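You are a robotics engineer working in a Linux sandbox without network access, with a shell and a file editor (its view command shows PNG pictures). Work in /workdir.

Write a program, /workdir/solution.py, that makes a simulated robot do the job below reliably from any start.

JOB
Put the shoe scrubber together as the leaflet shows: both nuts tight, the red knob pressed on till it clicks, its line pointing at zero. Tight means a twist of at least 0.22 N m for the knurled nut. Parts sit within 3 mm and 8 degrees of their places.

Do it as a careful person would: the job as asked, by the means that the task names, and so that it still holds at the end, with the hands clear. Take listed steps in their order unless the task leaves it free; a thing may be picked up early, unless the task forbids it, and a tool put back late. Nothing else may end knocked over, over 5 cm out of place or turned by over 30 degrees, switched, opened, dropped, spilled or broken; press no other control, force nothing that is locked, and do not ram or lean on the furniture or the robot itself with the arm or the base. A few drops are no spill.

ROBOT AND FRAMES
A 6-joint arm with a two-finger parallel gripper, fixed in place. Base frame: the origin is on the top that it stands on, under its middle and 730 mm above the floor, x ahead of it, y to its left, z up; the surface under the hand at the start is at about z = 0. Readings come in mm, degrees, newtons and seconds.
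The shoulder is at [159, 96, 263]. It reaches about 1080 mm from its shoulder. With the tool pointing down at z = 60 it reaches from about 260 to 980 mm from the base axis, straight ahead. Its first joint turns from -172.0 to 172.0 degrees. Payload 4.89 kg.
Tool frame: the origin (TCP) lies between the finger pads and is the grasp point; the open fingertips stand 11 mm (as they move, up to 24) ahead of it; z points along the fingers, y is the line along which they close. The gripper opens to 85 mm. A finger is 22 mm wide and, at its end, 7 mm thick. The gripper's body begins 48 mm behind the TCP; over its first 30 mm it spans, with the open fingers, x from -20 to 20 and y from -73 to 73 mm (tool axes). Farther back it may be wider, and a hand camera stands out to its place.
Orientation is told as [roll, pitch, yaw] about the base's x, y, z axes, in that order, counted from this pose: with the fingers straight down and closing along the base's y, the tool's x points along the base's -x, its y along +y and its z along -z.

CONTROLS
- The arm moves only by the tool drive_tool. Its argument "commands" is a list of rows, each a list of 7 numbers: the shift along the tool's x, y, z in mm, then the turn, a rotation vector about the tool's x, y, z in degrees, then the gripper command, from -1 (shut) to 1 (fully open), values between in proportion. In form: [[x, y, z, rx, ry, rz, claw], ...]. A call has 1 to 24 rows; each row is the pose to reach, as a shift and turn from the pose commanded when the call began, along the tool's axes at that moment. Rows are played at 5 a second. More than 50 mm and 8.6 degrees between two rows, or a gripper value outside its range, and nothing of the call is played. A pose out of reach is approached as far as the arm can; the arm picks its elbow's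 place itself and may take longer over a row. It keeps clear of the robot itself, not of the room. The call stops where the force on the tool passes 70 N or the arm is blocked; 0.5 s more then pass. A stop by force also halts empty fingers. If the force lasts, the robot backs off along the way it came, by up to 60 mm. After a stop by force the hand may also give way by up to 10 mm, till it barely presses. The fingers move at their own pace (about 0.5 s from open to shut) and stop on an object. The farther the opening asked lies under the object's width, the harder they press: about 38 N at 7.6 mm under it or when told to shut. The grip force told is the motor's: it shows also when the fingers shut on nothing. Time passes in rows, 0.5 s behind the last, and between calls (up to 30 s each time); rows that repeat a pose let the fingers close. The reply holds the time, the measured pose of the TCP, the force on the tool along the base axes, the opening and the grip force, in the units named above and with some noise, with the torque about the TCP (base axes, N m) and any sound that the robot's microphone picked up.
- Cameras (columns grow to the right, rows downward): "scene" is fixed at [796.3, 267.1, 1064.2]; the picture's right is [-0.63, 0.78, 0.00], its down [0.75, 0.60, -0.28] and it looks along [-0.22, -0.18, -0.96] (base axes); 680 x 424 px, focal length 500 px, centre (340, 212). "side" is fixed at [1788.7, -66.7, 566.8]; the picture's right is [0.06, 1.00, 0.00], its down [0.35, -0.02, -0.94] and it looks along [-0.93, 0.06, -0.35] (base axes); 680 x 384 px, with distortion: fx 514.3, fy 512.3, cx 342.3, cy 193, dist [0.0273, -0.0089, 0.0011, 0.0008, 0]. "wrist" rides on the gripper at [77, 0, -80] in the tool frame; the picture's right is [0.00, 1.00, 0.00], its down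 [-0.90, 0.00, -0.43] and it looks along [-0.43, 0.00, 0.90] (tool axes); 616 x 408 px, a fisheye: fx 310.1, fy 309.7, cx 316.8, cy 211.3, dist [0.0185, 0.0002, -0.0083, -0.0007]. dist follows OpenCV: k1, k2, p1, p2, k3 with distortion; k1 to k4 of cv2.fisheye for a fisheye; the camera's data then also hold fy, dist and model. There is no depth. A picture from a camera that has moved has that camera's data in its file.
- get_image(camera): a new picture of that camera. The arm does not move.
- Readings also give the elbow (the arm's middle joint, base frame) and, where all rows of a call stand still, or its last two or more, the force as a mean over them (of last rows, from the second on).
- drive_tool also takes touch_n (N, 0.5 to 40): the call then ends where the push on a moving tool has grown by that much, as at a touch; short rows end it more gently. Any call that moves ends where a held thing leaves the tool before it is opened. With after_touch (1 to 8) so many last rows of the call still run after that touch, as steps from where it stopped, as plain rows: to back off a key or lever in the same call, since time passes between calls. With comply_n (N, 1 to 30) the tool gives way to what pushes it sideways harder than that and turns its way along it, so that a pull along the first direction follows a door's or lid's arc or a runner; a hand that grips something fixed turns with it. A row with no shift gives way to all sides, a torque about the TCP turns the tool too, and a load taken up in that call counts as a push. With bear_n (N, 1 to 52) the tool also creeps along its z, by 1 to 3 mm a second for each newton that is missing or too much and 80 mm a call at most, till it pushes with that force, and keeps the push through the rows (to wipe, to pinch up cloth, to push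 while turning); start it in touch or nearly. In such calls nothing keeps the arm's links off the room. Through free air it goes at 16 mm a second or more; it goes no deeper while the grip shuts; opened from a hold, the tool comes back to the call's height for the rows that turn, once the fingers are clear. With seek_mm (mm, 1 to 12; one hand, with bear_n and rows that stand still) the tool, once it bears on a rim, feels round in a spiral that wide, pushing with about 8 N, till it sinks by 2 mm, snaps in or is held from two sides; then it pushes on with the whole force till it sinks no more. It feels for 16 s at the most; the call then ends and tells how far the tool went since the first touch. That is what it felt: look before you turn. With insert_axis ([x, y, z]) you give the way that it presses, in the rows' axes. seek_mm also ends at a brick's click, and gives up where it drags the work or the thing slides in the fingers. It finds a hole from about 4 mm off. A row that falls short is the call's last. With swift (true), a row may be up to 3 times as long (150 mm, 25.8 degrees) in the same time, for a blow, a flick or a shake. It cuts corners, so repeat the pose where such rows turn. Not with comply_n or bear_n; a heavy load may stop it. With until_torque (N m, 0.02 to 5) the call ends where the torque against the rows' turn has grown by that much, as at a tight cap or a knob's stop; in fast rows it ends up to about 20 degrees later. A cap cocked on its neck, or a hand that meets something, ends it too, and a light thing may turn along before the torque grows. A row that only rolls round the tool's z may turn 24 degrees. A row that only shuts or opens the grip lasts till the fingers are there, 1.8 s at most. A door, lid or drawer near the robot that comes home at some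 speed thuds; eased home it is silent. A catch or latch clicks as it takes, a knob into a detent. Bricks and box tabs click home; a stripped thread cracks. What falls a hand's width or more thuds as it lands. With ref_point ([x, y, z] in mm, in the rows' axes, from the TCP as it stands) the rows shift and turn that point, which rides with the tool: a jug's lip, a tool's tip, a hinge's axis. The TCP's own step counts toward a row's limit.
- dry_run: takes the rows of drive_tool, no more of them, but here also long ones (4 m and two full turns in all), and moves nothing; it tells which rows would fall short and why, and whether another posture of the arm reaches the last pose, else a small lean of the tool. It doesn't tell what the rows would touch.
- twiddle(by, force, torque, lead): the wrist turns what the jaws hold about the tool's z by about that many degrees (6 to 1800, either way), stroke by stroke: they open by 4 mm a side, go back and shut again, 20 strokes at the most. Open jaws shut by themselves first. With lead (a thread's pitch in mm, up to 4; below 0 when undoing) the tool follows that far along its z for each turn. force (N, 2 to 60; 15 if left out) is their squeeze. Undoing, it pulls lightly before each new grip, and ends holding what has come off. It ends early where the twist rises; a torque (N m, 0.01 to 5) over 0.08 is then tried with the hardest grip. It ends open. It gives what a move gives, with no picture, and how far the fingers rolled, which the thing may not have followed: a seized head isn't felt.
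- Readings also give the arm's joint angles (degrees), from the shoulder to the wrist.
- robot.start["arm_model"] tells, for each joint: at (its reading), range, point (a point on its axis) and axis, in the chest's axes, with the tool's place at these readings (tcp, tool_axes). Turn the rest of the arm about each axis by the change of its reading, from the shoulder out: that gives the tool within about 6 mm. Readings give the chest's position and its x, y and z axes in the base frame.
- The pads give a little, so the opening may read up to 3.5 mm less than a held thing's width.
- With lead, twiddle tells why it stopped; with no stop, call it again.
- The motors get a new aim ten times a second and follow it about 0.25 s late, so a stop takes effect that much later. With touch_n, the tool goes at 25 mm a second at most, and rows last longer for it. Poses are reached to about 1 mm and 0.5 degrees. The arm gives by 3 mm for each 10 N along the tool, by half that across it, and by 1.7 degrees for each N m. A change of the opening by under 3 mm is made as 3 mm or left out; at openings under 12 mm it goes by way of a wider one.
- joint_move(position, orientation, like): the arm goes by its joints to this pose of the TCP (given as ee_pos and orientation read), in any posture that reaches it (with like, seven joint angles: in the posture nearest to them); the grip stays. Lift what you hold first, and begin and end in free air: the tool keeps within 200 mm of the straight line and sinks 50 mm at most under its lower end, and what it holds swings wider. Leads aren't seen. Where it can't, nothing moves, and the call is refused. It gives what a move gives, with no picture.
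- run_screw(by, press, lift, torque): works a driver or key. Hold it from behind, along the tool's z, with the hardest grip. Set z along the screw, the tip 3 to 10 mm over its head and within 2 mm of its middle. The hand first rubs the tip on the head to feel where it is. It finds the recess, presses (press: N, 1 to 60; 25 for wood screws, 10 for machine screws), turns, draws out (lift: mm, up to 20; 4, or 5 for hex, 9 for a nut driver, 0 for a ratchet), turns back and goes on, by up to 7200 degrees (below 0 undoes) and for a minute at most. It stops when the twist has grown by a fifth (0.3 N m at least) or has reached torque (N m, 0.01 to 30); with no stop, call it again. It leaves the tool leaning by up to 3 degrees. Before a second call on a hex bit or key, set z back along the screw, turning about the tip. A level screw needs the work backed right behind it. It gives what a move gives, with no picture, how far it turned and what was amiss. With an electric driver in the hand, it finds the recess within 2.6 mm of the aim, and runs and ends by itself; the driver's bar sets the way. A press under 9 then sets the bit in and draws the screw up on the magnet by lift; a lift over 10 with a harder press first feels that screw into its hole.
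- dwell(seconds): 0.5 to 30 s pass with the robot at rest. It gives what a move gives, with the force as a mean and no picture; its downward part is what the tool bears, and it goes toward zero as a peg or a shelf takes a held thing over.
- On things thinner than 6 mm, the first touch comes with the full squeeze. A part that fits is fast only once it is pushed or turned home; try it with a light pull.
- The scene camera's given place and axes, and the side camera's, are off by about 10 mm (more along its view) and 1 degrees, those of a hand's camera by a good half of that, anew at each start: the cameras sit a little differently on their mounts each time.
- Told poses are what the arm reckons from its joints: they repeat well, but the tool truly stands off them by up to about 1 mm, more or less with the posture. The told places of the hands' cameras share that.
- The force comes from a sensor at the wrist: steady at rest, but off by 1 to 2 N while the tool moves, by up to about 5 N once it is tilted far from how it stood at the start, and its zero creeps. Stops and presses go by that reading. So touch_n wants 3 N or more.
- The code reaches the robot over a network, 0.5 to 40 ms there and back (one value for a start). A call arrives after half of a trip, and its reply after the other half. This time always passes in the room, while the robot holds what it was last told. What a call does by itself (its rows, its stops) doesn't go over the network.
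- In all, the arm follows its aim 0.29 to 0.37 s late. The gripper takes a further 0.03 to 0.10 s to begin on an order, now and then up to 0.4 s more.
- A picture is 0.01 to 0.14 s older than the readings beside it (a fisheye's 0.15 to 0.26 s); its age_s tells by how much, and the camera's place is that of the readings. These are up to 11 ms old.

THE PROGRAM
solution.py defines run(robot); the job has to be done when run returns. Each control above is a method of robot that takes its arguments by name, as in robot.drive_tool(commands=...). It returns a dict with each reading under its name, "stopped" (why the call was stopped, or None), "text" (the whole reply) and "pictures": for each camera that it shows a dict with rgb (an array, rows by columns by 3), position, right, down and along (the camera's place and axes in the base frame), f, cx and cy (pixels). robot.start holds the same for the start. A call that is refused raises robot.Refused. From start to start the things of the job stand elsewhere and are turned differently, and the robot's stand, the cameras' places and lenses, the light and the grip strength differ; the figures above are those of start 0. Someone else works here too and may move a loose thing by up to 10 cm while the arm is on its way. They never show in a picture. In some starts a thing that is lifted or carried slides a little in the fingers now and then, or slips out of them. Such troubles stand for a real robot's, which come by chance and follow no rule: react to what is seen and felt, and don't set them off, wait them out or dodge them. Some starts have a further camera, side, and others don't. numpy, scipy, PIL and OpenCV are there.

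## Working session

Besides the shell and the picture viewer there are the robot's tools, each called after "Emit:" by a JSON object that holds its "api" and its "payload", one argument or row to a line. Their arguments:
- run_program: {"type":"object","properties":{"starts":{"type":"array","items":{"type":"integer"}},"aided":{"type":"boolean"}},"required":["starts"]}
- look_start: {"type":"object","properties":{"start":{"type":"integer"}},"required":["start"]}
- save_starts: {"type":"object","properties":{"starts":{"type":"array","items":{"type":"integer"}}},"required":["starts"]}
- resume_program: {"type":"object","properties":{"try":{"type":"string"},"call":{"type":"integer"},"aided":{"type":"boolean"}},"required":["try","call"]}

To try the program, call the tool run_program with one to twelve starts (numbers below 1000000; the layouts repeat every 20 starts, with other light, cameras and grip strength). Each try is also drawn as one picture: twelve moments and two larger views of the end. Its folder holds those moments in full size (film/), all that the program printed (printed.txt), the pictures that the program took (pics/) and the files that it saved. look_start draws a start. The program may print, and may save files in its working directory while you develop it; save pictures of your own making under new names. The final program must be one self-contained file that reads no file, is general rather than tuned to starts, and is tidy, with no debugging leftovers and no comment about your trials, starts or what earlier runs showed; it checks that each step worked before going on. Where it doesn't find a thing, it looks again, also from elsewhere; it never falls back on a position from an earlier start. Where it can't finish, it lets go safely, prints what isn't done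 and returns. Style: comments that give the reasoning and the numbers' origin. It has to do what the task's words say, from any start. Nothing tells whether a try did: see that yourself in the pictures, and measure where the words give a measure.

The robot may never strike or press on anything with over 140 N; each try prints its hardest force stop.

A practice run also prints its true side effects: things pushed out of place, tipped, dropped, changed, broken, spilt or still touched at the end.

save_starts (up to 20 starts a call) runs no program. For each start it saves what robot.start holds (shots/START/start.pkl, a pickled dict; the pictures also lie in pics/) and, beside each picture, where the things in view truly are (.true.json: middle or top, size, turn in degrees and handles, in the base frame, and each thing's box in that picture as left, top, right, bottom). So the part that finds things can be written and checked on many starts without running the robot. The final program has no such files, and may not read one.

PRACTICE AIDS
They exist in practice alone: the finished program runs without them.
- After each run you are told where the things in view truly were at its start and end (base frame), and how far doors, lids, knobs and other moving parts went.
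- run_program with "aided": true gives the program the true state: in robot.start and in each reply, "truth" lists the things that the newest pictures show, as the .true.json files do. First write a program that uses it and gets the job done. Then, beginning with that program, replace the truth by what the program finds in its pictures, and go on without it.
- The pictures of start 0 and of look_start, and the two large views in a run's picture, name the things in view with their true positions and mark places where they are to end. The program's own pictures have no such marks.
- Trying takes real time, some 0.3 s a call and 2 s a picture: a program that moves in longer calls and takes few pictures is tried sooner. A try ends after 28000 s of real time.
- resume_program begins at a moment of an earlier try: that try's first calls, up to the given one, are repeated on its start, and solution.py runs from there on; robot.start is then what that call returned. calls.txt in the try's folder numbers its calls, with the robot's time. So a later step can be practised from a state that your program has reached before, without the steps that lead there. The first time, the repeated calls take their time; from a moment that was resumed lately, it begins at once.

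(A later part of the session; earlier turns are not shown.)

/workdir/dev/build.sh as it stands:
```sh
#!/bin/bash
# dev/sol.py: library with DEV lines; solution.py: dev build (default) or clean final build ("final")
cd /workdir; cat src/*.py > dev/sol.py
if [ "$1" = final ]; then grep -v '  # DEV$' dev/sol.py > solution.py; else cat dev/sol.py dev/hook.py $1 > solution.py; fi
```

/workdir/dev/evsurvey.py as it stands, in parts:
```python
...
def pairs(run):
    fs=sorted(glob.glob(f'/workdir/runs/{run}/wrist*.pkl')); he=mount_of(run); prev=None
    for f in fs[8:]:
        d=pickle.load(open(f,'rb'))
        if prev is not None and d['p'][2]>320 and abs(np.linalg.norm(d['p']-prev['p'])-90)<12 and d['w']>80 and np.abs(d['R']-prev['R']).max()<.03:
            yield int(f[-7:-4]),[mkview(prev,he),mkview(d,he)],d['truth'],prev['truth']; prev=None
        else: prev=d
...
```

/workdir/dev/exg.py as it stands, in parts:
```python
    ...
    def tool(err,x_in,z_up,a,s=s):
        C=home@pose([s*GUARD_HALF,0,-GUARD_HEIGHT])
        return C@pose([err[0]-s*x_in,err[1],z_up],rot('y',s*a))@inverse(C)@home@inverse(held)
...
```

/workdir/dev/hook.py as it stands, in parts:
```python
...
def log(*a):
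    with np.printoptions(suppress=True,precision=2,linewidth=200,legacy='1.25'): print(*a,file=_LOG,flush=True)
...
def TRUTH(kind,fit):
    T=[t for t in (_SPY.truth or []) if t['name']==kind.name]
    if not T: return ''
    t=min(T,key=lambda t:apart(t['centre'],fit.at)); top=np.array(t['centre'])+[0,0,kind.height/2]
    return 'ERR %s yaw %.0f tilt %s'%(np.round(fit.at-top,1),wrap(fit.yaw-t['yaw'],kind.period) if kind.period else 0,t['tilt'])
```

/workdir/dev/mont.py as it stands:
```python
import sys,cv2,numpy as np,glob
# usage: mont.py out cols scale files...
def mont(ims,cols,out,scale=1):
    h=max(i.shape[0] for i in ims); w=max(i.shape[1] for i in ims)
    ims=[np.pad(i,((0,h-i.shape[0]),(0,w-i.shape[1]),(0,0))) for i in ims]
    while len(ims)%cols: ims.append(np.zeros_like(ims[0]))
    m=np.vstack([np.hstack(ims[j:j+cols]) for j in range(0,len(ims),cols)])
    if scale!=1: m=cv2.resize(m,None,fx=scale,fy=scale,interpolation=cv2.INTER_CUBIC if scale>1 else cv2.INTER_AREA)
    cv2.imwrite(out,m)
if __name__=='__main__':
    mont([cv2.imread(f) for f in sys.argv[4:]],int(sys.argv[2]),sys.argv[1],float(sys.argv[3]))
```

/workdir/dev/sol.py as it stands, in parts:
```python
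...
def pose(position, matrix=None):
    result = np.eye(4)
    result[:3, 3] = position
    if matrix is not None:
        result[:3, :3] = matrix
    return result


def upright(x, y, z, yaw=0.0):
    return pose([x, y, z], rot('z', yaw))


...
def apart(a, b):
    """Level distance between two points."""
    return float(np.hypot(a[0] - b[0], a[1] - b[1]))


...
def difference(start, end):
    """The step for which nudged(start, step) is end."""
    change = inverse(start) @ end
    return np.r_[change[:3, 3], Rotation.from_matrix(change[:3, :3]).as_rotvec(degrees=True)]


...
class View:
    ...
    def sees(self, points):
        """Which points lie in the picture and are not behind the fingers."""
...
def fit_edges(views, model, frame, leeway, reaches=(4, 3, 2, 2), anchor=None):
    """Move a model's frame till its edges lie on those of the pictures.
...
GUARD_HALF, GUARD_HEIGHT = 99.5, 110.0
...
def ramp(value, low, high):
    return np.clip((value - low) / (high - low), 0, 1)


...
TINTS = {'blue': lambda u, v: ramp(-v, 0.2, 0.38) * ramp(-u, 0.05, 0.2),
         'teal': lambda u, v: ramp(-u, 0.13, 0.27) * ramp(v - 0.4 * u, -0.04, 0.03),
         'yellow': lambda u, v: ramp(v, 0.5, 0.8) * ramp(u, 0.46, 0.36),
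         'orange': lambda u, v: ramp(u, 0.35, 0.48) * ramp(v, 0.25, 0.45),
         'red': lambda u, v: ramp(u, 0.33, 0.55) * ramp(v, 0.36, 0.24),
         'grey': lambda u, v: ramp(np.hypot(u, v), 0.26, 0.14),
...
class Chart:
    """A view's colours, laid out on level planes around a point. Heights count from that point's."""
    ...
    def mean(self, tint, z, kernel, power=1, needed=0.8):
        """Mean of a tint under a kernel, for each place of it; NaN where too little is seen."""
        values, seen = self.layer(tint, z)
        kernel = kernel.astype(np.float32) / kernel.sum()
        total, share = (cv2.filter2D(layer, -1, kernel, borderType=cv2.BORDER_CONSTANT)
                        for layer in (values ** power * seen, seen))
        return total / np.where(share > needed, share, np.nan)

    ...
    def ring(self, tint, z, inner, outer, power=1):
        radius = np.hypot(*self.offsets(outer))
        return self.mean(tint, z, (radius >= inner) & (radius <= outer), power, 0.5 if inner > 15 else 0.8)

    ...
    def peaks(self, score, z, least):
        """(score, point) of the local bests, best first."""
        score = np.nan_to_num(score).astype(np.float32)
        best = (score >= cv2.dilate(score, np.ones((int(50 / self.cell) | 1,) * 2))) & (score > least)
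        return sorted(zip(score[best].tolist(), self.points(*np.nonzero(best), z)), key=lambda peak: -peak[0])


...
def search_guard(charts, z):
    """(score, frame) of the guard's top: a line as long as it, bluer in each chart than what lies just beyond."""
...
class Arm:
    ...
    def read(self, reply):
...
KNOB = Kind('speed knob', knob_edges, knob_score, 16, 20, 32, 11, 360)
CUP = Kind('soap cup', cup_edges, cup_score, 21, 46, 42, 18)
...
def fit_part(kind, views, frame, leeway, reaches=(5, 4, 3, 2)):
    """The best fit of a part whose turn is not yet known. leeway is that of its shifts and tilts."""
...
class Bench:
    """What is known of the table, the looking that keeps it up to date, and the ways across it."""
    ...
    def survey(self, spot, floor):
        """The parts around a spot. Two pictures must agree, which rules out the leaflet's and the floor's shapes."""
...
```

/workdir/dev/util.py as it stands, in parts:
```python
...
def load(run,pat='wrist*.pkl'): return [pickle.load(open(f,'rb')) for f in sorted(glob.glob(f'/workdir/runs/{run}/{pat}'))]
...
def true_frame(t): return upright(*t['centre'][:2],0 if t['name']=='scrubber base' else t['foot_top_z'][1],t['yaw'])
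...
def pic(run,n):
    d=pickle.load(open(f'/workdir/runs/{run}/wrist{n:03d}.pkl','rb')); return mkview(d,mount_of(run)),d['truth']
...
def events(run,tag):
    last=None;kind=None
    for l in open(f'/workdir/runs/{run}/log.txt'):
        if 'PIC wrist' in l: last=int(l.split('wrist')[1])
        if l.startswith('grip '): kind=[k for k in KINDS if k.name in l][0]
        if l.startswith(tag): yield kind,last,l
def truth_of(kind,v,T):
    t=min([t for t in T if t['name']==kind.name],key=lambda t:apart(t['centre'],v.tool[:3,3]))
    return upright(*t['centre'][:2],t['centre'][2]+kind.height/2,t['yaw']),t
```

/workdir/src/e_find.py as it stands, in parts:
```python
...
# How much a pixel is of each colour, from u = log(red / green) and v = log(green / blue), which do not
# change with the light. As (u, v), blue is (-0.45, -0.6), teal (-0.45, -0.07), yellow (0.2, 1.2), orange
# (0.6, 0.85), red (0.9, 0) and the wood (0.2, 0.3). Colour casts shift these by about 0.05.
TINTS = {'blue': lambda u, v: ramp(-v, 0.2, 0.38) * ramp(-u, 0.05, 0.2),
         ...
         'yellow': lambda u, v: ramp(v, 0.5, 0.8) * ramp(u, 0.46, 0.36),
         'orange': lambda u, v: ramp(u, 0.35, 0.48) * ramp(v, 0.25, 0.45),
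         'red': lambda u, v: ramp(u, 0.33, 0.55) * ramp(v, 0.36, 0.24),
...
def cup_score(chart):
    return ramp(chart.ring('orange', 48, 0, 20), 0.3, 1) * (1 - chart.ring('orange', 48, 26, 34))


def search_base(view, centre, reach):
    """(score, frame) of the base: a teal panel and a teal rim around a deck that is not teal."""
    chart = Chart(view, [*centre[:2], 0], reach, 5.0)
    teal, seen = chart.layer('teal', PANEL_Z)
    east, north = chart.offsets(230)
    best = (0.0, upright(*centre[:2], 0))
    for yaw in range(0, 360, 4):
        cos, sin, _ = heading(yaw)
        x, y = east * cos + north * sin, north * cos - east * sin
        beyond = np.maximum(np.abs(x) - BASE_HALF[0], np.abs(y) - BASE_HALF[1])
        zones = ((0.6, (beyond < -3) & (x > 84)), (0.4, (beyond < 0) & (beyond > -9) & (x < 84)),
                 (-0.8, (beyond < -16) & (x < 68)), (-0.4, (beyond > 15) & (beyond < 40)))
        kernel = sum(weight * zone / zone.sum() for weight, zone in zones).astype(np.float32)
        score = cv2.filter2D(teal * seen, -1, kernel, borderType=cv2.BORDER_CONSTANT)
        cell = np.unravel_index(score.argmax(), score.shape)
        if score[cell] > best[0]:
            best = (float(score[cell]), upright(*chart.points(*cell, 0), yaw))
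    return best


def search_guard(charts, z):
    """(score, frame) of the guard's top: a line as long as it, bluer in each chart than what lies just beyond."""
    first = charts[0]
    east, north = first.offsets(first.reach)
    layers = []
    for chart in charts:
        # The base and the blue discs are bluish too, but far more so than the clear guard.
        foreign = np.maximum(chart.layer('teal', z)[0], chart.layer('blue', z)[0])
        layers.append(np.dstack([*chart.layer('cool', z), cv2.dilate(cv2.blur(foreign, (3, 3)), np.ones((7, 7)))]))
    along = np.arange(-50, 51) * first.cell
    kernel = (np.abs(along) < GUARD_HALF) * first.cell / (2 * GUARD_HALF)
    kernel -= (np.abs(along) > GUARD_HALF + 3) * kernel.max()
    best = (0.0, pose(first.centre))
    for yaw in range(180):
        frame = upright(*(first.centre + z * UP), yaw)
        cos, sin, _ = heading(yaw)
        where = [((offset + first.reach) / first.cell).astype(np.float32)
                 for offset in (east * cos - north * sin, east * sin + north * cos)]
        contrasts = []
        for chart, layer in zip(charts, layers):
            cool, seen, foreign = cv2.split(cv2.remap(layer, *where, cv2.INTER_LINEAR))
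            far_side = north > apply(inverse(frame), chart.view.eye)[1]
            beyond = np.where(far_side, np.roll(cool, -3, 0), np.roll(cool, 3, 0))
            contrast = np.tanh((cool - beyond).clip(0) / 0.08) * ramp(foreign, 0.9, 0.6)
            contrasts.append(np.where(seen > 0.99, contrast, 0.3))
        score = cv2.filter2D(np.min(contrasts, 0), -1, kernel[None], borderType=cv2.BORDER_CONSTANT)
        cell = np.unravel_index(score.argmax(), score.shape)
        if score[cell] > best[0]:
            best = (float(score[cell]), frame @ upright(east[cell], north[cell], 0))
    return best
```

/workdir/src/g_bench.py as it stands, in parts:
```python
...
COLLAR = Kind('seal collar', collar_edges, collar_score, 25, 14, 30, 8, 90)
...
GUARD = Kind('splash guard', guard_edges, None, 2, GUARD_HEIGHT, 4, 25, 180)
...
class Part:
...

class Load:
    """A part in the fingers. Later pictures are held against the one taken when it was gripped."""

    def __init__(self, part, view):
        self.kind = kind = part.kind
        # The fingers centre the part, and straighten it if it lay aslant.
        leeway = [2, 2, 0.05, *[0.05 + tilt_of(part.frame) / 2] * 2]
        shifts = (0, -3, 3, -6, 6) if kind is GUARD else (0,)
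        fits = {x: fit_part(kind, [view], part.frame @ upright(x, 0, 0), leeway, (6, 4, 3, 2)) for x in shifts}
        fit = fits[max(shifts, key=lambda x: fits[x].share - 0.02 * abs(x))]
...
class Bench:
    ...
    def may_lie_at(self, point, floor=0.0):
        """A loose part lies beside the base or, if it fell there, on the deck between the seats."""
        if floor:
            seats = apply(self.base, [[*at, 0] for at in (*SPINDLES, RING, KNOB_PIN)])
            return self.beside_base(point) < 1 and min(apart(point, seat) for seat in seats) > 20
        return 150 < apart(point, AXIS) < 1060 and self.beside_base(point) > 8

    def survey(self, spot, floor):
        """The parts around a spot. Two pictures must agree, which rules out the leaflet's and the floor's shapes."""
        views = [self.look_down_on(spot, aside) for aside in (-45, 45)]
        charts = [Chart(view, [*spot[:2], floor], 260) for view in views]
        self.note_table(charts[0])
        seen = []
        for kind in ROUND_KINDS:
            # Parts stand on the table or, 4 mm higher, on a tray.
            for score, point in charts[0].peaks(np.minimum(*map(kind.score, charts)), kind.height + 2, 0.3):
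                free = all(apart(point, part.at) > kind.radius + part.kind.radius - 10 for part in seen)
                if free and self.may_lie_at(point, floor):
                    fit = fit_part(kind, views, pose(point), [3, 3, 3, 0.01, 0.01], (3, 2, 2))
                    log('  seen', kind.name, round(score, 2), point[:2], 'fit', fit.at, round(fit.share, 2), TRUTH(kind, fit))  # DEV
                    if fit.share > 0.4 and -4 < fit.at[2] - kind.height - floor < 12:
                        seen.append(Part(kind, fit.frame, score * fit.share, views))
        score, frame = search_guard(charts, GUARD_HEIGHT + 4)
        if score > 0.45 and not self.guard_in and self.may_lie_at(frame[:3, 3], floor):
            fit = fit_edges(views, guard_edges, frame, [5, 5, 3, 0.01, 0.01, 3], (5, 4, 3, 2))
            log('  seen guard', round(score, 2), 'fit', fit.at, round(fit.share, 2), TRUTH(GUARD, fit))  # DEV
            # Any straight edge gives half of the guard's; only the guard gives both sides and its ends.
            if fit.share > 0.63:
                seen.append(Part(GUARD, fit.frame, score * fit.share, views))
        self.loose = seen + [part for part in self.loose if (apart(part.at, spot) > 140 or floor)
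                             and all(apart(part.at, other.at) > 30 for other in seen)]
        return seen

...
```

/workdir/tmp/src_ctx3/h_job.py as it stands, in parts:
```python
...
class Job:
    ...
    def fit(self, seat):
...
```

```bash
cd /workdir/dev; cat > t2.py <<'E'
from evsurvey import *
cases=[]
for run in [os.path.basename(d) for d in sorted(glob.glob('/workdir/runs/019*')+glob.glob('/workdir/runs/020*')) if len(glob.glob(d+'/wrist*.pkl'))>20]:
    c=0
    for n,views,T,T0 in pairs(run):
        spot=(views[0].tool[:3,3]+views[1].tool[:3,3])/2; spot[2]=0
        for t in T:
            top=np.array(t['centre'])+[0,0,23]
            if t['name']=='soap cup' and t['centre'][2]<60 and apart(top,spot)<220 and all(v.sees(top[None])[0] for v in views) and c<5:
                for v in views: v.smooth=None
                cases.append((run,n,views,top,spot)); c+=1
                for v in views: v.smooth=np.zeros(1)
pickle.dump(cases,open('/workdir/tmp/cups.pkl','wb')); print(len(cases))
E
python t2.py; cat > t3.py <<'E'
from util import *
import sol
cases=pickle.load(open('/workdir/tmp/cups.pkl','rb'))
TINTS['warm']=lambda u,v: ramp(u,0.28,0.4)
def s1(c): return ramp(c.ring('warm',48,0,21),0.4,1)*ramp(c.ring('warm',4,0,19),0.4,1)*ramp(c.ring('orange',48,15,22),0.1,0.6)*(1-c.ring('orange',26,36,44))
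def s2(c): return ramp(c.ring('orange',48,14,22),0.2,1)*ramp(c.ring('orange',4,12,20),0.1,0.8)*(1-c.ring('orange',26,36,44))
def s3(c): return ramp(c.ring('orange',48,17,22),0.2,.9)*ramp(c.ring('orange',4,15,20),0.1,0.6)*np.tanh((c.ring('light',48,18,21)-c.ring('light',48,8,15)).clip(0)/.4)
R={f.__name__:[] for f in (cup_score,s1,s2,s3)}
for run,n,views,top,spot in cases:
    for v in views: v.smooth=cv2.GaussianBlur(v.rgb.astype(np.float32),(0,0),.7)
    charts=[Chart(v,spot,260) for v in views]
    for f in (cup_score,s1,s2,s3):
        P=charts[0].peaks(np.minimum(*map(f,charts)),48,.02); m=[(s,p) for s,p in P if apart(p,top)<25]; fl=max([s for s,p in P if apart(p,top)>25],default=0)
        if not m: R[f.__name__].append((0,30,0,30,fl)); continue
        s,p=m[0]; fit=fit_part(CUP,views,pose(p),[3,3,3,.01,.01],(3,2,2)); R[f.__name__].append((s,apart(p,top),fit.share,apart(fit.at,top),fl))
    for v in views: v.smooth=None
for k,r in R.items():
    r=np.array(r); print(k,'score',np.percentile(r[:,0],[0,10,50]),'err',np.percentile(r[:,1],[50,90,100]),'share',np.percentile(r[:,2],[0,10,50]),'fiterr',np.percentile(r[:,3],[50,90,100]),'false',r[:,4].max())
E
python t3.py
```

```text
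80
cup_score score [0.   0.08 0.25] err [ 2.78  9.09 30.  ] share [0.   0.22 0.72] fiterr [ 1.1   8.82 30.  ] false 0.0
s1 score [0.06 0.41 0.72] err [3.16 4.72 8.68] share [0.22 0.38 0.67] fiterr [0.98 2.31 7.6 ] false 0.0
s2 score [0.   0.04 0.12] err [ 2.04 16.23 30.  ] share [0.   0.19 0.75] fiterr [ 0.91 16.   30.  ] false 0.0
s3 score [0.   0.02 0.13] err [ 3.25 15.13 30.  ] share [0.   0.17 0.62] fiterr [ 1.25 14.5  30.  ] false 0.0
```

```bash
cd /workdir/dev; cat > t3.py <<'E'
from util import *
import sol
cases=pickle.load(open('/workdir/tmp/cups.pkl','rb'))
TINTS['warm']=lambda u,v: ramp(u,0.28,0.4); TINTS['u']=lambda u,v:u; TINTS['v']=lambda u,v:v
TINTS['o2']=lambda u,v: ramp(u,0.28,0.4)*ramp(v,0.1,0.3)
def s1(c): return ramp(c.ring('warm',48,0,21),0.4,1)*ramp(c.ring('warm',4,0,19),0.4,1)*(1-c.ring('warm',26,36,44))
def s2(c): return ramp(c.ring('warm',48,15,22),0.3,.95)*ramp(c.ring('warm',4,14,21),0.3,.95)*(1-c.ring('warm',26,36,44))
def s3(c): return ramp(c.ring('o2',48,15,22),0.3,.95)*ramp(c.ring('o2',4,14,21),0.3,.95)*(1-c.ring('o2',26,36,44))
F=(s1,s2,s3); R={f.__name__:[] for f in F}; Z=[]
for run,n,views,top,spot in cases:
    for v in views: v.smooth=cv2.GaussianBlur(v.rgb.astype(np.float32),(0,0),.7)
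    charts=[Chart(v,spot,260) for v in views]
    c=Chart(views[0],[*top[:2],0],50); Z.append([c.ring(t,z,a,b)[20,20] for z,a,b in((top[2],18,21),(top[2],0,12),(top[2]-46,14,19)) for t in 'uv'])
    for f in F:
        P=charts[0].peaks(np.minimum(*map(f,charts)),48,.02); m=[(s,p) for s,p in P if apart(p,top)<25]; fl=max([s for s,p in P if apart(p,top)>25],default=0)
        if not m: R[f.__name__].append((0,30,0,30,fl,0,30)); continue
        s,p=m[0]; fits=[fit_part(CUP,views,pose(p+[x,y,0]),[3,3,3,.01,.01],(3,2,2)) for x,y in((0,0),(4,0),(-4,0),(0,4),(0,-4))]; fit=fits[0]; b=max(fits,key=lambda f:f.share)
        R[f.__name__].append((s,apart(p,top),fit.share,apart(fit.at,top),fl,b.share,apart(b.at,top)))
    for v in views: v.smooth=None
print(np.nanpercentile(Z,[0,10,50,90],axis=0))
for k,r in R.items():
    r=np.array(r); print(k,'score',np.percentile(r[:,0],[0,10,50]),'err',np.percentile(r[:,1],[50,90,100]),'share',np.percentile(r[:,2],[0,10,50]),'fiterr',np.percentile(r[:,3],[50,90,100]),'false',r[:,4].max().round(2),'multi',np.percentile(r[:,5],[0,10,50]),np.percentile(r[:,6],[50,90,100]))
E
python t3.py
```

```text
[[0.31 0.19 0.45 0.15 0.37 0.2 ]
 [0.34 0.22 0.54 0.31 0.46 0.28]
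 [0.4  0.28 0.77 0.65 0.53 0.36]
 [0.46 0.36 0.95 1.12 0.6  0.57]]
s1 score [0.16 0.54 0.86] err [1.22 2.29 4.81] share [0.25 0.59 0.8 ] fiterr [0.75 1.49 3.91] false 0.18 multi [0.54 0.61 0.82] [0.82 1.79 2.74]
s2 score [0.22 0.43 0.71] err [1.22 2.24 8.68] share [0.22 0.59 0.79] fiterr [0.7  1.55 7.6 ] false 0.03 multi [0.28 0.61 0.81] [0.85 1.82 3.64]
s3 score [0.09 0.24 0.44] err [1.33 2.23 8.68] share [0.22 0.59 0.81] fiterr [0.76 1.58 7.6 ] false 0.0 multi [0.28 0.59 0.81] [0.82 1.87 3.64]
```

```bash
cd /workdir && cat > dev/ed.py <<'E'
def sub(f,a,b):
    f='/workdir/src/'+f; s=open(f).read(); assert s.count(a)==1,(f,a[:60],s.count(a)); open(f,'w').write(s.replace(a,b))
E
cd dev; python - <<'E'
from ed import sub
sub('e_find.py',"""yellow (0.2, 1.2), orange
# (0.6, 0.85), red (0.9, 0) and the wood (0.2, 0.3). Colour casts shift these by about 0.05.""","""yellow (0.2, 1.2), the cup's
# orange (0.4, 0.3) to (0.9, 1), red (0.9, 0) and the wood (0.2, 0.3). Colour casts shift these by about 0.05.""")
sub('e_find.py',"'orange': lambda u, v: ramp(u, 0.35, 0.48) * ramp(v, 0.25, 0.45),","'warm': lambda u, v: ramp(u, 0.27, 0.38),")
sub('e_find.py',"""    return ramp(chart.ring('orange', 48, 0, 20), 0.3, 1) * (1 - chart.ring('orange', 48, 26, 34))""","""    \"\"\"A warm patch that takes in both the cup's mouth and its foot; the knob is too small for that.\"\"\"
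    return (ramp(chart.ring('warm', 48, 0, 21), 0.4, 1) * ramp(chart.ring('warm', 4, 0, 19), 0.4, 1)
            * (1 - chart.ring('warm', 26, 36, 44)))""")
sub('g_bench.py',"""                    fit = fit_part(kind, views, pose(point), [3, 3, 3, 0.01, 0.01], (3, 2, 2))
""","""                    fit = fit_near(kind, views, point)
""")
sub('g_bench.py',"""class Load:
""","""def fit_near(kind, views, point):
    \"\"\"Fit a part near a point from the colour search, which is good to 2 mm as a rule, and else to 6.\"\"\"
    for shift in ([0, 0, 0], [4, 0, 0], [-4, 0, 0], [0, 4, 0], [0, -4, 0]):
        fit = fit_part(kind, views, pose(point + shift), [3, 3, 3, 0.01, 0.01], (3, 2, 2))
        if fit.share > 0.45:
            break
    return fit


class Load:
""")
E
./build.sh; cat > t1.py <<'E'
from evsurvey import *
ims=[]
for run,n0,kind in (('019_start105',12,COLLAR),('019_start102',110,GUARD)):
    for n,views,T,T0 in pairs(run):
        if n==n0:
            ims+= [v.rgb[...,::-1] for v in views]; print([(t['name'],t['centre']) for t in T if t['name']==kind.name])
cv2.imwrite('/workdir/tmp/v.png',np.vstack([np.hstack(ims[:2]),np.hstack(ims[2:])]))
E
python t1.py; grep -A9 'PIC wrist012' ../runs/019_start105/log.txt | cut -c1-150;  grep -A5 'PIC wrist110' ../runs/019_start102/log.txt | cut -c1-150
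```

```text
[('seal collar', [418.0, 194.0, 11.0]), ('seal collar', [487.0, 246.0, 11.0])]
[('splash guard', [439.0, -143.0, 59.0])]
  #23 PIC wrist012
  seen blue brush disc 1.0 [265.1  212.02] fit [263.9  212.2   28.01] 0.97 ERR [ 0.9 -0.8 -2. ] yaw 0 tilt 0
  seen speed knob 0.96 [312.6  389.52] fit [313.83 392.41  21.46] 0.98 ERR [ 0.8 -2.6  1.5] yaw -3 tilt 0
  seen knurled nut 0.75 [367.6  242.02] fit [368.21 243.74  24.29] 0.86 ERR [ 1.2 -1.3 -1.7] yaw 0 tilt 0
  seen knurled nut 0.73 [417.6  344.52] fit [416.44 346.06  24.19] 0.9 ERR [ 1.4 -0.9 -1.8] yaw 0 tilt 0
  seen knurled nut 0.42 [312.6   -5.48] fit [313.03  -5.78  24.82] 0.21 ERR [ -54.  -250.8   -1.2] yaw 0 tilt 0
  seen white brush disc 0.99 [337.6  137.02] fit [338.81 136.97  29.1 ] 0.93 ERR [ 0.8 -1.  -0.9] yaw 0 tilt 0
  seen seal collar 0.95 [417.6  189.52] fit [418.77 192.61  17.71] 0.97 ERR [ 0.8 -1.4 -0.3] yaw -1 tilt 0
  seen seal collar 0.66 [490.1  244.52] fit [488.49 244.8   16.7 ] 0.97 ERR [ 1.5 -1.2 -1.3] yaw 2 tilt 0
  #24 dry every row is in reach
  #314 PIC wrist110
  seen guard 0.95 fit [ 302.4  -382.07  115.08] 0.19 ERR [-136.6 -239.1    1.1] yaw 72 tilt 0
  #315 PIC scene111
  #316 drive 20  t 458.5 [334.7, -693.7, 329.1] [-0.1, 0.2, -78.5] F [0.5, 0.8, -0.9] Tz 0.0 w 85.1 0.0 j -78.7 35.1 -0.2  
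  #317 drive 9  t 461.0 [167.6, -822.5, 329.7] [0.4, 0.0, -88.6] F [0.16, 0.49, -0.82] Tz 0.02 w 85.1 0.1 j -91.9 50.6 -3.3  
  #318 PIC wrist112
```

View /workdir/tmp/v.png

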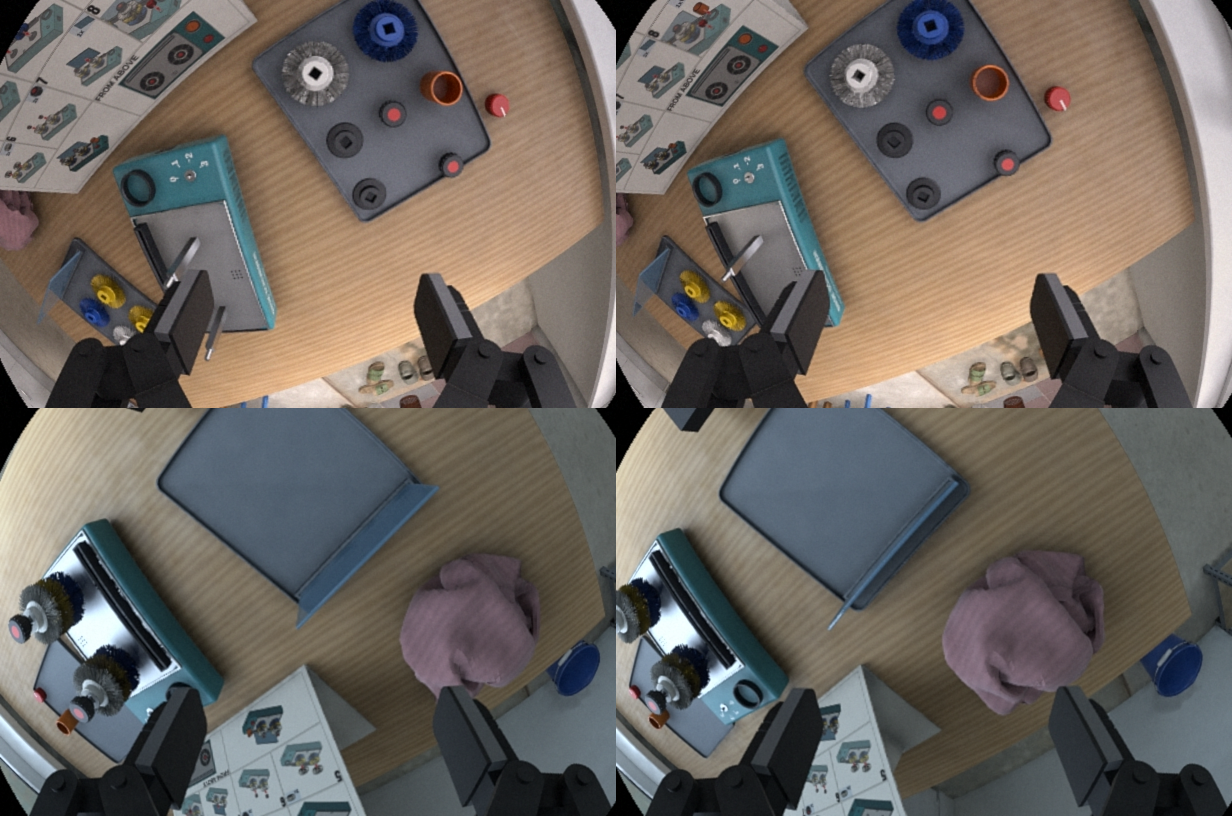

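```bash
cd /workdir/dev; cat > t1.py <<'E'
from evsurvey import *
sol.log=print
for run,n0,kind in (('019_start105',12,COLLAR),('019_start102',110,GUARD),('019_start102',108,GUARD)):
    for n,views,T,T0 in pairs(run):
        if n==n0:
            base=true_frame([t for t in T+T0 if t['name']=='scrubber base'][0])
            spot=(views[0].tool[:3,3]+views[1].tool[:3,3])/2; spot[2]=0
            b=Bench(None); b.base=base; it=iter(views); b.look_down_on=lambda *a:next(it); b.survey(spot,0)
            print(spot,[t for t in T if t['name']==kind.name])
            if kind is GUARD:
                charts=[Chart(v,spot,260) for v in views]; print(search_guard(charts,114))
                t=[t for t in T if t['name']==kind.name][0]; f=fit_edges(views,guard_edges,true_frame(t),[5,5,3,.01,.01,3],(5,4,3,2)); print(f.at,f.share)
E
python t1.py
```

```text
  seen blue brush disc 1.0 [265.3 209.9] fit [263.92 212.21  28.02] 0.97 
  seen soap cup 0.99 [317.8 292.4] fit [317.75 294.26  48.54] 0.95 
  seen speed knob 0.95 [312.8 387.4] fit [313.89 391.96  22.05] 0.98 
  seen knurled nut 0.72 [367.8 242.4] fit [368.23 243.74  24.24] 0.86 
  seen knurled nut 0.71 [417.8 344.9] fit [416.47 346.05  24.2 ] 0.91 
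  seen knurled nut 0.44 [312.8  -5.1] fit [312.49  -8.97  24.19] 0.2 
  seen white brush disc 0.99 [337.8 137.4] fit [338.82 136.97  29.11] 0.93 
  seen seal collar 0.95 [417.8 189.9] fit [418.79 192.62  17.72] 0.97 
  seen seal collar 0.66 [495.3 247.4] fit [488.55 244.82  16.58] 0.97 
[407.8 199.9   0. ] [{'name': 'seal collar', 'centre': [418.0, 194.0, 11.0], 'size': [50.0, 50.0, 14.0], 'yaw': 145.0, 'tilt': 0, 'foot_top_z': [4.0, 18.0]}, {'name': 'seal collar', 'centre': [487.0, 246.0, 11.0], 'size': [50.0, 50.0, 14.0], 'yaw': 74.0, 'tilt': 0, 'foot_top_z': [4.0, 18.0]}]
  seen guard 0.95 fit [ 302.25 -382.16  114.9 ] 0.19 
[ 439.15 -143.55    0.  ] [{'name': 'splash guard', 'centre': [439.0, -143.0, 59.0], 'size': [200.0, 4.0, 110.0], 'yaw': -83.0, 'tilt': 0, 'foot_top_z': [4.0, 114.0]}]
(0.9478787779808044, array([[  -0.98,   -0.21,    0.  ,  302.47],
       [   0.21,   -0.98,    0.  , -377.75],
       [   0.  ,    0.  ,    1.  ,  114.  ],
       [   0.  ,    0.  ,    0.  ,    1.  ]]))
[ 438.32 -142.92  114.57] 0.9016393442622951
```

```bash
cd /workdir/dev; python - <<'E'
from ed import sub
sub('e_find.py','''    """(score, frame) of the guard's top: a line as long as it, bluer in each chart than what lies just beyond."""''',
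'''    """Likely (score, frame) of the guard's top: lines as long as it, bluer in each chart than what lies beyond."""''')
sub('e_find.py',"""    best = (0.0, pose(first.centre))
    for yaw in range(180):""","""    lines = []
    for yaw in range(180):""")
sub('e_find.py',"""        cell = np.unravel_index(score.argmax(), score.shape)
        if score[cell] > best[0]:
            best = (float(score[cell]), frame @ upright(east[cell], north[cell], 0))
    return best
""" if 0 else """        score = cv2.filter2D(np.min(contrasts, 0), -1, kernel[None], borderType=cv2.BORDER_CONSTANT)
        cell = np.unravel_index(score.argmax(), score.shape)
        if score[cell] > best[0]:
            best = (float(score[cell]), frame @ upright(east[cell], north[cell], 0))
    return best
""","""        score = cv2.filter2D(np.min(contrasts, 0), -1, kernel[None], borderType=cv2.BORDER_CONSTANT)
        lines += [(float(score[cell]), frame @ upright(east[cell], north[cell], 0))
                  for cell in enumerate(score.argmax(1)) if score[cell] > 0.45]
    distinct = []
    for score, frame in sorted(lines, key=lambda found: -found[0]):
        steps = [np.abs(difference(other, frame)) for _, other in distinct]
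        if len(distinct) < 6 and all(step[1] > 12 or 12 < step[5] < 168 for step in steps):
            distinct.append((score, frame))
    return distinct
""")
sub('g_bench.py',"""        score, frame = search_guard(charts, GUARD_HEIGHT + 4)
        if score > 0.45 and not self.guard_in and self.may_lie_at(frame[:3, 3], floor):
            fit = fit_edges(views, guard_edges, frame, [5, 5, 3, 0.01, 0.01, 3], (5, 4, 3, 2))
            log('  seen guard', round(score, 2), 'fit', fit.at, round(fit.share, 2), TRUTH(GUARD, fit))  # DEV
            # Any straight edge gives half of the guard's; only the guard gives both sides and its ends.
            if fit.share > 0.63:
                seen.append(Part(GUARD, fit.frame, score * fit.share, views))
""","""        guards = []
        for score, frame in [] if self.guard_in else search_guard(charts, GUARD_HEIGHT + 4):
            fit = fit_edges(views, guard_edges, frame, [5, 5, 3, 0.01, 0.01, 3], (5, 4, 3, 2))
            log('  seen guard', round(score, 2), 'fit', fit.at, round(fit.share, 2), TRUTH(GUARD, fit))  # DEV
            # Any straight edge gives half of the guard's; only the guard gives both sides and its ends.
            if fit.share > 0.63 and self.may_lie_at(fit.at, floor):
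                guards.append(Part(GUARD, fit.frame, score * fit.share, views))
        seen += sorted(guards, key=lambda part: part.score)[-1:]
""")
E
./build.sh; time python evsurvey.py 019 020
```

```text
seal collar hit 52 score p1,10,50 [0.53 0.71 0.86] err p50,99 [0.69 1.8 ] false 27 [0.27 0.27 0.31] MISS 0 
blue brush disc hit 37 score p1,10,50 [0.78 0.81 0.88] err p50,99 [0.98 2.1 ] false 0 [] MISS 0 
yellow brush disc hit 76 score p1,10,50 [0.72 0.79 0.87] err p50,99 [0.95 2.19] false 0 [] MISS 0 
white brush disc hit 89 score p1,10,50 [0.74 0.77 0.85] err p50,99 [0.92 2.31] false 0 [] MISS 0 
knurled nut hit 125 score p1,10,50 [0.47 0.55 0.61] err p50,99 [0.75 2.14] false 1 [0.15] MISS 0 
speed knob hit 34 score p1,10,50 [0.54 0.63 0.84] err p50,99 [1.   3.55] false 1 [0.29] MISS 0 
soap cup hit 77 score p1,10,50 [0.29 0.45 0.73] err p50,99 [0.65 2.21] false 0 [] MISS 2 102:30 102:118
splash guard hit 44 score p1,10,50 [0.57 0.66 0.81] err p50,99 [0.91 1.79] false 0 [] MISS 0 
real	4m41.094s
user	8m56.350s
sys	0m1.568s
```

```bash
cd /workdir/dev; cat > stats.py <<'E'
import sys,re,glob,numpy as np,collections
np.set_printoptions(suppress=True,precision=2,linewidth=200)
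def nums(s): return [float(x) for x in re.findall(r'-?\d+\.?\d*(?:e-?\d+)?',s)]
S=collections.defaultdict(list); F=collections.defaultdict(list); H=collections.defaultdict(list); M=collections.defaultdict(list); T=[]
for f in sorted(sum([glob.glob(f'/workdir/runs/{p}*/log.txt') for p in sys.argv[1:]],[])):
    kind='?'; nf=0; run=f.split('/')[-2]
    for l in open(f):
        if l.startswith('grip '): kind=l.split()[1]+' '+l.split()[2]
        if l.startswith('seated'): n=nums(l); S[' '.join(l.split()[1:3])].append(n[:6])
        if l.startswith('feed'): nf+=1
        elif nf and not l.startswith('  #'): F[kind].append(nf); nf=0
        if l.startswith('held') and 'ERR' in l: n=nums(l); H[kind].append(n[6:7]+n[8:12])
        if l.startswith('measure') and 'ERR' in l: n=nums(l); M[kind].append([n[4],n[7],*n[8:12]])
        if l.startswith('tighten'): T.append(nums(l)[:3]+['stopped' in l])
        if l.startswith(('TROUBLE','felt')): print(run,l.strip())
for k,s in S.items():
    s=np.array(s); print(k,'| seated n',len(s),'share',np.percentile(s[:,4],[0,10,50]),'dz',np.percentile(s[:,2],[0,50,100]),'| feeds',sorted(F[k])[-6:],'of',len(F[k]))
    if H[k]: h=np.array(H[k]); m=np.array(M[k]); print('     held share',np.percentile(h[:,0],[0,10]),'xy',np.percentile(np.hypot(h[:,1],h[:,2]),[50,90]),'z',np.percentile(h[:,3],[10,50,90]),'yaw',np.percentile(abs(h[:,4]),[90,100]),'| measure share',np.percentile(m[:,0],[0,10]),np.percentile(m[:,1],[0,10]),'z',np.median(m[:,4]))
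print('tighten',[(int(t[0]),t[2],int(t[3])) for t in T])
E
python stats.py 020
```

```text
020_start120 TROUBLE the white brush disc is not home in its seat
020_start124 TROUBLE the white brush disc is not home in its seat
020_start124 felt 149.98716653157615 150.0
020_start124 felt 149.9866480933915 150.0
020_start124 TROUBLE the splash guard would not go into its seat
020_start126 TROUBLE the seal collar is not where it was
020_start126 felt 81.05727279304614 80.0
020_start129 TROUBLE the splash guard would not go into its seat
020_start129 TROUBLE the splash guard would not go into its seat
020_start129 felt 81.55734664054125 80.0
020_start130 TROUBLE the blue brush disc is not where it was
020_start130 felt 167.55775279931808 168.0
020_start130 felt 80.75730971682182 80.0
020_start131 felt 80.95745741158711 80.0
020_start132 TROUBLE the arm was held up on its way
020_start133 TROUBLE the arm was held up on its way
020_start134 felt 81.05775279931807 80.0
020_start137 TROUBLE the yellow brush disc is not where it was
seal collar | seated n 16 share [0.65 0.71 0.79] dz [-1.3  -0.66 -0.19] | feeds [1, 1, 1, 1, 1, 1] of 16
     held share [0.7  0.79] xy [0.69 1.26] z [-0.92 -0.25  0.53] yaw [2. 5.] | measure share [0.42 0.75] [0.  0.7] z 0.2
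blue brush | seated n 17 share [0.5  0.55 0.65] dz [-1.38 -0.62  0.66] | feeds [1, 1, 1, 1, 1, 1] of 16
     held share [0.62 0.84] xy [0.61 1.93] z [-1.56 -0.5   1.3 ] yaw [2. 4.] | measure share [0.61 0.7 ] [0.24 0.68] z -0.9
yellow brush | seated n 16 share [0.56 0.57 0.72] dz [-1.01 -0.16  0.28] | feeds [1, 1, 1, 2, 4, 4] of 16
     held share [0.76 0.87] xy [0.78 1.4 ] z [-1.16  0.    1.26] yaw [3.3 6. ] | measure share [0.46 0.7 ] [0.   0.61] z -0.5
white brush | seated n 23 share [0.39 0.42 0.64] dz [-0.85 -0.41  0.89] | feeds [1, 1, 1, 1, 1, 2] of 16
     held share [0.5  0.67] xy [0.69 1.16] z [-1.63 -0.45  1.08] yaw [1.3 2. ] | measure share [0.64 0.67] [0.54 0.66] z -0.6499999999999999
knurled nut | seated n 14 share [0.79 0.8  0.85] dz [-1.13 -0.67  0.06] | feeds [1, 1, 1, 1, 1, 2] of 14
     held share [0.89 0.96] xy [0.59 0.94] z [-0.69  0.15  1.  ] yaw [0. 0.] | measure share [0.78 0.79] [0.79 0.81] z -0.1
splash guard | seated n 10 share [0.03 0.08 0.65] dz [-1.02 -0.11  0.13] | feeds [1, 1, 1, 6, 6, 6] of 10
     held share [0.39 0.68] xy [0.92 2.84] z [-2.58 -0.7  -0.12] yaw [1. 1.] | measure share [0.7  0.72] [0.63 0.75] z -0.9
speed knob | seated n 7 share [0.61 0.79 0.91] dz [-0.29  0.43  1.72] | feeds [1, 1, 2, 6, 6, 6] of 7
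     held share [0.85 0.91] xy [0.85 1.58] z [-0.6  0.3  1. ] yaw [3. 4.] | measure share [0.77 0.79] [0.7  0.83] z 0.7
soap cup | seated n 6 share [0.88 0.91 0.96] dz [-0.55 -0.11  1.14] | feeds [1, 1, 1, 1, 1, 1] of 6
     held share [0.83 0.86] xy [0.82 1.13] z [-0.56 -0.05  0.8 ] yaw [0. 0.] | measure share [0.68 0.73] [0.76 0.81] z 0.2
tighten [(5, 0.09, 1), (5, -0.03, 1), (5, -0.28, 1), (5, -0.13, 1), (5, -0.01, 1), (6, -0.12, 1), (6, -0.14, 1), (6, -0.09, 1), (5, 0.0, 1), (5, -0.27, 1), (5, 0.44, 0), (5, -0.19, 1), (6, -0.2, 1), (5, -0.34, 1)]
```

```bash
cd /workdir/runs; grep -h -B4 '^tighten' 020_start13[014]/log.txt | cut -c1-215 | sed 's/STOP stopped/S/; s/F \[[^]]*\]//' | head -40; for s in 124 126 129 130 131 134 137; do echo == $s; awk '/^grip speed/{f=1} /^grip soap/{f=0} f' 020_start$s/log.txt | grep '^feed\|^felt\|^held\|^press\|^seated' | awk '/^held/{h=$0;next} /^feed/{if(h!="")print "   ",substr(h,index(h,"ERR")); h=""} /^press/{p=$0;next} /^seated/{print p} {print}' | cut -c1-110; done
```

```text
  #290 twidd 0 {'by': 360, 'force': 15, 'torque': 0.2, 'lead': 1.25} t 573.9 [128.0, -513.6, 183.5] [0.2, 0.0, -59.0]  Tz -0.01 w 50.4 0.0 j -97.5 13.5 -38.5 STOP the twist at the wrist rose to 
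  #291 drive 3  t 575.2 [128.1, -513.6, 183.5] [0.2, 0.0, -52.3]  Tz 0.0 w 50.4 0.1 j -97.5 13.5 -45.2  
  #292 drive 4  t 576.8 [128.1, -513.6, 183.6] [0.3, 0.1, -52.3]  Tz 0.08 w 33.9 45.6 j -97.5 13.6 -45.2  
  #293 drive 24 {'until_torque': 0.33999999999999997} t 580.1 [128.1, -513.7, 183.6] [0.2, 0.0, -57.5]  Tz -0.14 w 33.6 45.7 j -97.5 13.5 -40.0 S in row 6: the torque grew by the amount 
tighten 6 0.42 -0.14 stopped in row 6: the torque grew by the amount as
--
  #342 twidd 0 {'by': 360, 'force': 15, 'torque': 0.2, 'lead': 1.25} t 795.7 [252.2, -551.4, 184.1] [0.0, -0.4, -43.7]  Tz -0.01 w 49.3 0.1 j -84.2 21.0 -40.5 STOP the twist at the wrist rose to 
  #343 drive 3  t 797.0 [252.6, -550.3, 184.1] [-0.2, 0.1, -39.1]  Tz 0.0 w 49.3 0.1 j -83.9 21.0 -44.8  
  #344 drive 4  t 798.6 [252.0, -551.0, 184.6] [-0.2, 0.2, -39.2]  Tz -0.02 w 33.6 45.3 j -83.9 21.1 -44.7  
  #345 drive 24 {'until_torque': 0.44} t 804.9 [252.0, -551.1, 184.3] [-0.1, -0.2, -53.9]  Tz -0.09 w 33.2 43.8 j -84.1 21.0 -30.2 S in row 17: the torque grew by the amount asked; the 
tighten 6 0.42 -0.09 stopped in row 17: the torque grew by the amount a
--
  #272 twidd 0 {'by': 360, 'force': 15, 'torque': 0.2, 'lead': 1.25} t 562.8 [453.7, 553.4, 186.4] [0.3, 0.0, -31.1]  Tz -0.01 w 49.9 0.0 j 43.2 31.9 74.3 STOP the twist at the wrist rose to the 
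  #273 drive 18  t 567.1 [453.5, 553.4, 185.1] [-0.1, 0.1, 88.4]  Tz 0.01 w 49.9 0.1 j 43.2 32.1 -45.2  
  #274 drive 4  t 568.8 [452.9, 553.6, 185.5] [0.1, 0.0, 88.5]  Tz 0.1 w 33.6 41.8 j 43.2 32.1 -45.3  
  #275 drive 24 {'until_torque': 0.32999999999999996} t 573.2 [452.9, 553.6, 185.3] [0.3, 0.0, 80.4]  Tz 0.01 w 34.0 41.1 j 43.1 32.1 -37.3 S in row 10: the torque grew by the amount ask
tighten 5 0.42 0.0 stopped in row 10: the torque grew by the amount a
--
  #320 twidd 0 {'by': 360, 'force': 15, 'torque': 0.2, 'lead': 1.25} t 782.0 [462.4, 423.6, 184.5] [-0.1, -0.1, -45.7]  Tz 0.0 w 49.9 0.0 j 33.3 21.2 78.9 STOP the twist at the wrist rose to the
  #321 drive 19  t 786.5 [462.4, 423.6, 184.7] [0.0, -0.1, 78.1]  Tz 0.01 w 49.9 0.0 j 33.2 21.1 -44.9  
  #322 drive 4  t 788.1 [462.1, 423.7, 184.9] [0.1, -0.1, 78.1]  Tz 0.09 w 33.6 41.5 j 33.2 21.1 -44.9  
  #323 drive 24 {'until_torque': 0.33999999999999997} t 790.7 [462.1, 423.7, 184.8] [0.1, -0.1, 74.3]  Tz -0.26 w 33.6 41.7 j 33.2 21.1 -41.1 S in row 5: the torque grew by the amount ask
tighten 5 0.42 -0.27 stopped in row 5: the torque grew by the amount as
--
  #272 twidd 0 {'by': 360, 'force': 15, 'torque': 0.2, 'lead': 1.25} t 554.5 [327.6, -466.1, 185.0] [0.0, 0.0, -154.0]  Tz 0.01 w 50.4 0.1 j -74.6 15.7 79.4 STOP the twist at the wrist rose to th
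  #273 drive 19  t 559.0 [327.6, -466.2, 184.6] [0.1, -0.1, -29.6]  Tz 0.0 w 50.4 0.1 j -74.6 15.7 -45.0  
  #274 drive 4  t 560.6 [327.6, -466.1, 184.8] [0.2, -0.1, -29.6]  Tz -0.12 w 34.0 38.1 j -74.7 15.7 -45.1  
  #275 drive 24 {'until_torque': 0.54} t 569.3 [327.7, -466.3, 184.6] [0.2, 0.0, -52.5]  Tz 0.44 w 33.2 38.0 j -74.7 15.7 -22.2  
tighten 5 0.44 0.44 None
--
  #319 twidd 0 {'by': 360, 'force': 15, 'torque': 0.2, 'lead': 1.25} t 776.4 [198.4, -484.0, 185.5] [0.2, -0.2, -164.6]  Tz 0.01 w 50.0 0.1 j -89.4 11.5 75.2 STOP the twist at the wrist rose to t
  #320 drive 19  t 780.9 [198.7, -484.8, 184.7] [0.0, -0.2, -44.6]  Tz 0.0 w 50.0 0.0 j -89.5 11.7 -45.0  
  #321 drive 4  t 782.5 [198.9, -484.5, 184.8] [0.3, -0.2, -44.5]  Tz 0.13 w 33.2 37.7 j -89.6 11.6 -45.1  
  #322 drive 24 {'until_torque': 0.29} t 783.6 [198.9, -484.5, 184.8] [0.2, -0.2, -45.5]  Tz -0.19 w 33.2 37.2 j -89.6 11.6 -44.1 S in row 3: the torque grew by the amount asked; the comm
tighten 5 0.42 -0.19 stopped in row 3: the torque grew by the amount as
== 124
    ERR [ 0.6 -0.6  1. ] yaw -3 tilt 1
feed (0, 0, 0) [ 0.72 -0.53 82.36  0.18] False

seated speed knob [ 0.28 -0.22  0.43  0.46] 0.61 56 ERR [ 0.6 -1.5  0.2] yaw -3 tilt 0
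== 126
    ERR [ 0.1  1.6 -0.3] yaw 0 tilt 1
feed (0, 0, 0) [ 0.21 -0.17 81.15  0.19] False
felt 81.05727279304614 80.0
press 14 [483.7 600.5 104.1] [-5.36 -4.45 27.76] snap
seated speed knob [-0.11  0.1  -0.29  0.05] 0.93 56 ERR [ 0.2  0.1 -0.2] yaw 0 tilt 0
== 129
    ERR [1.3 0.9 2. ] yaw 1 tilt 0
feed (0, 0, 0) [ 0.51 -0.86 88.06  0.01] True
feed (0, 0, 0) [-0.12  1.   90.55  0.  ] True
feed (1.3, 0.0, 0) [ 0.99 -1.14 87.55  0.01] True
feed (-1.3, 0.0, 0) [-1.18 -0.2  89.16  0.01] True
feed (0.0, 1.3, 0) [ 0.06  1.72 90.55  0.01] True
feed (-0.0, -1.3, 0) [ 0.4  -1.83 84.25  0.01] True
felt 81.55734664054125 80.0
press 6 [363.2 170.4 104.2] [-4.33 -0.14 17.05] snap
seated speed knob [ 0.38 -0.25  1.72 -2.6 ] 0.95 57 ERR [ 1.  -0.   1.3] yaw -0 tilt 0
== 130
    ERR [ 0.2 -0.9 -1. ] yaw 0 tilt 0
feed (0, 0, 0) [-0.14 -0.58 81.62  0.26] False
felt 80.75730971682182 80.0
press 12 [ 334.8 -603.8  103.7] [-0.58  4.84 24.81] snap
seated speed knob [ 0.26  0.06  0.64 -0.78] 1.0 57 ERR [ 0.3  0.7 -0.2] yaw -1 tilt 0
== 131
    ERR [ 0.1 -1.   0.3] yaw 2 tilt 0
feed (0, 0, 0) [-0.02 -0.08 85.5   0.11] True
feed (0, 0, 0) [-0.37 -0.05 85.2   0.11] True
feed (1.3, 0.0, 0) [ 0.22 -0.48 84.7  -0.19] True
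feed (-1.3, 0.0, 0) [-0.67  0.19 84.8  -0.19] True
feed (0.0, 1.3, 0) [-0.09  1.09 86.2   0.31] True
feed (-0.0, -1.3, 0) [-0.56 -0.46 81.6  -0.19] False
felt 80.95745741158711 80.0
press 14 [443.6 328.3 104. ] [-6.24 -4.2  36.3 ] snap
seated speed knob [-0.4  -0.42 -0.09 -2.23] 0.91 56 ERR [-0.1 -0.6  0.1] yaw 0 tilt 0
== 134
    ERR [-0.4 -0.5 -0.2] yaw -0 tilt 2
feed (0, 0, 0) [ 0.04  0.25 84.65  0.07] True
feed (0, 0, 0) [ 0.15  0.57 81.35  0.07] False
felt 81.05775279931807 80.0
press 12 [ 101.2 -471.3  104.1] [ 1.25  9.29 31.41] snap
seated speed knob [ 0.03 -0.59  0.43 -0.39] 0.91 57 ERR [-0.4 -0.3  0.5] yaw -0 tilt 0
== 137
    ERR [-0.7  0.1  0.5] yaw -1 tilt 1
feed (0, 0, 0) [-0.01  0.07 86.29  0.07] True
feed (0, 0, 0) [-0.19 -0.27 85.88  0.07] True
feed (1.3, 0.0, 0) [ 0.91 -0.16 85.88 -0.43] True
feed (-1.3, 0.0, 0) [-0.57  0.13 85.68 -0.02] True
feed (0.0, 1.3, 0) [-0.32  0.71 86.38 -0.03] True
feed (-0.0, -1.3, 0) [ 0.35 -0.25 81.78  0.07] False

seated speed knob [-0.04 -0.41 -0.18 -0.18] 0.91 57 ERR [ 0.  -0.4  0. ] yaw -0 tilt 0
```

```bash
cd /workdir/dev; grep -h 'snap' ../runs/020_start1{24,37}/log.txt | cut -c1-250; cat > t1.py <<'E'
from util import *
import re,os
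def nums(s): return [float(x) for x in re.findall(r'-?\d+\.?\d*(?:e-?\d+)?',s)]
for kind in (KNOB,):
  for tag in ('measure','gripped','held','seated'):
    A=[]
    for d in sorted(glob.glob('/workdir/runs/020*')):
        run=os.path.basename(d)
        if len(glob.glob(d+'/wrist*.pkl'))<20: continue
        for k,n,l in events(run,tag):
            if k is kind and 'ERR' in l:
                e=np.array(nums(l[l.index('ERR'):])[:3]); v,T=pic(run,n); f,t=truth_of(kind,v,T)
                A.append(np.r_[e@f[:3,:3],(e@v.tool[:3,:3])[:2],nums(l[l.index('ERR'):])[3]])
    A=np.array(A); print(kind.name,tag,len(A),'own xyz, tool xy, yaw',A.mean(0),A.std(0))
E
python t1.py
```

```text
  #444 drive 2 {'touch_n': 12.0} t 998.4 [739.2, 106.6, 97.1] [0.3, 0.2, -113.2] F [-5.4, -0.2, 27.2] Tz -0.01 w 31.9 40.7 j -2.3 39.8 110.8  {'heard': 'snap'}
  #399 drive 1 {'touch_n': 12.0} t 908.9 [102.0, -487.5, 93.0] [0.4, 0.6, 2.1] F [0.6, 4.8, 16.9] Tz 0.02 w 32.1 42.8 j -100.6 21.0 -102.7  {'heard': 'snap'}
speed knob measure 14 own xyz, tool xy, yaw [-0.14 -0.4   0.55  0.05  0.29  0.07] [0.28 0.67 0.94 0.44 0.66 1.53]
speed knob gripped 7 own xyz, tool xy, yaw [ 0.19 -0.42  0.49  0.49  0.22 -0.14] [0.42 0.76 0.66 0.57 0.58 1.36]
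speed knob held 21 own xyz, tool xy, yaw [ 0.36 -0.37  0.28  0.43  0.2  -0.05] [0.62 0.62 0.77 0.59 0.67 1.56]
speed knob seated 7 own xyz, tool xy, yaw [ 0.09 -0.21  0.24 -0.18 -0.02 -0.57] [0.36 0.73 0.49 0.68 0.48 1.05]
```

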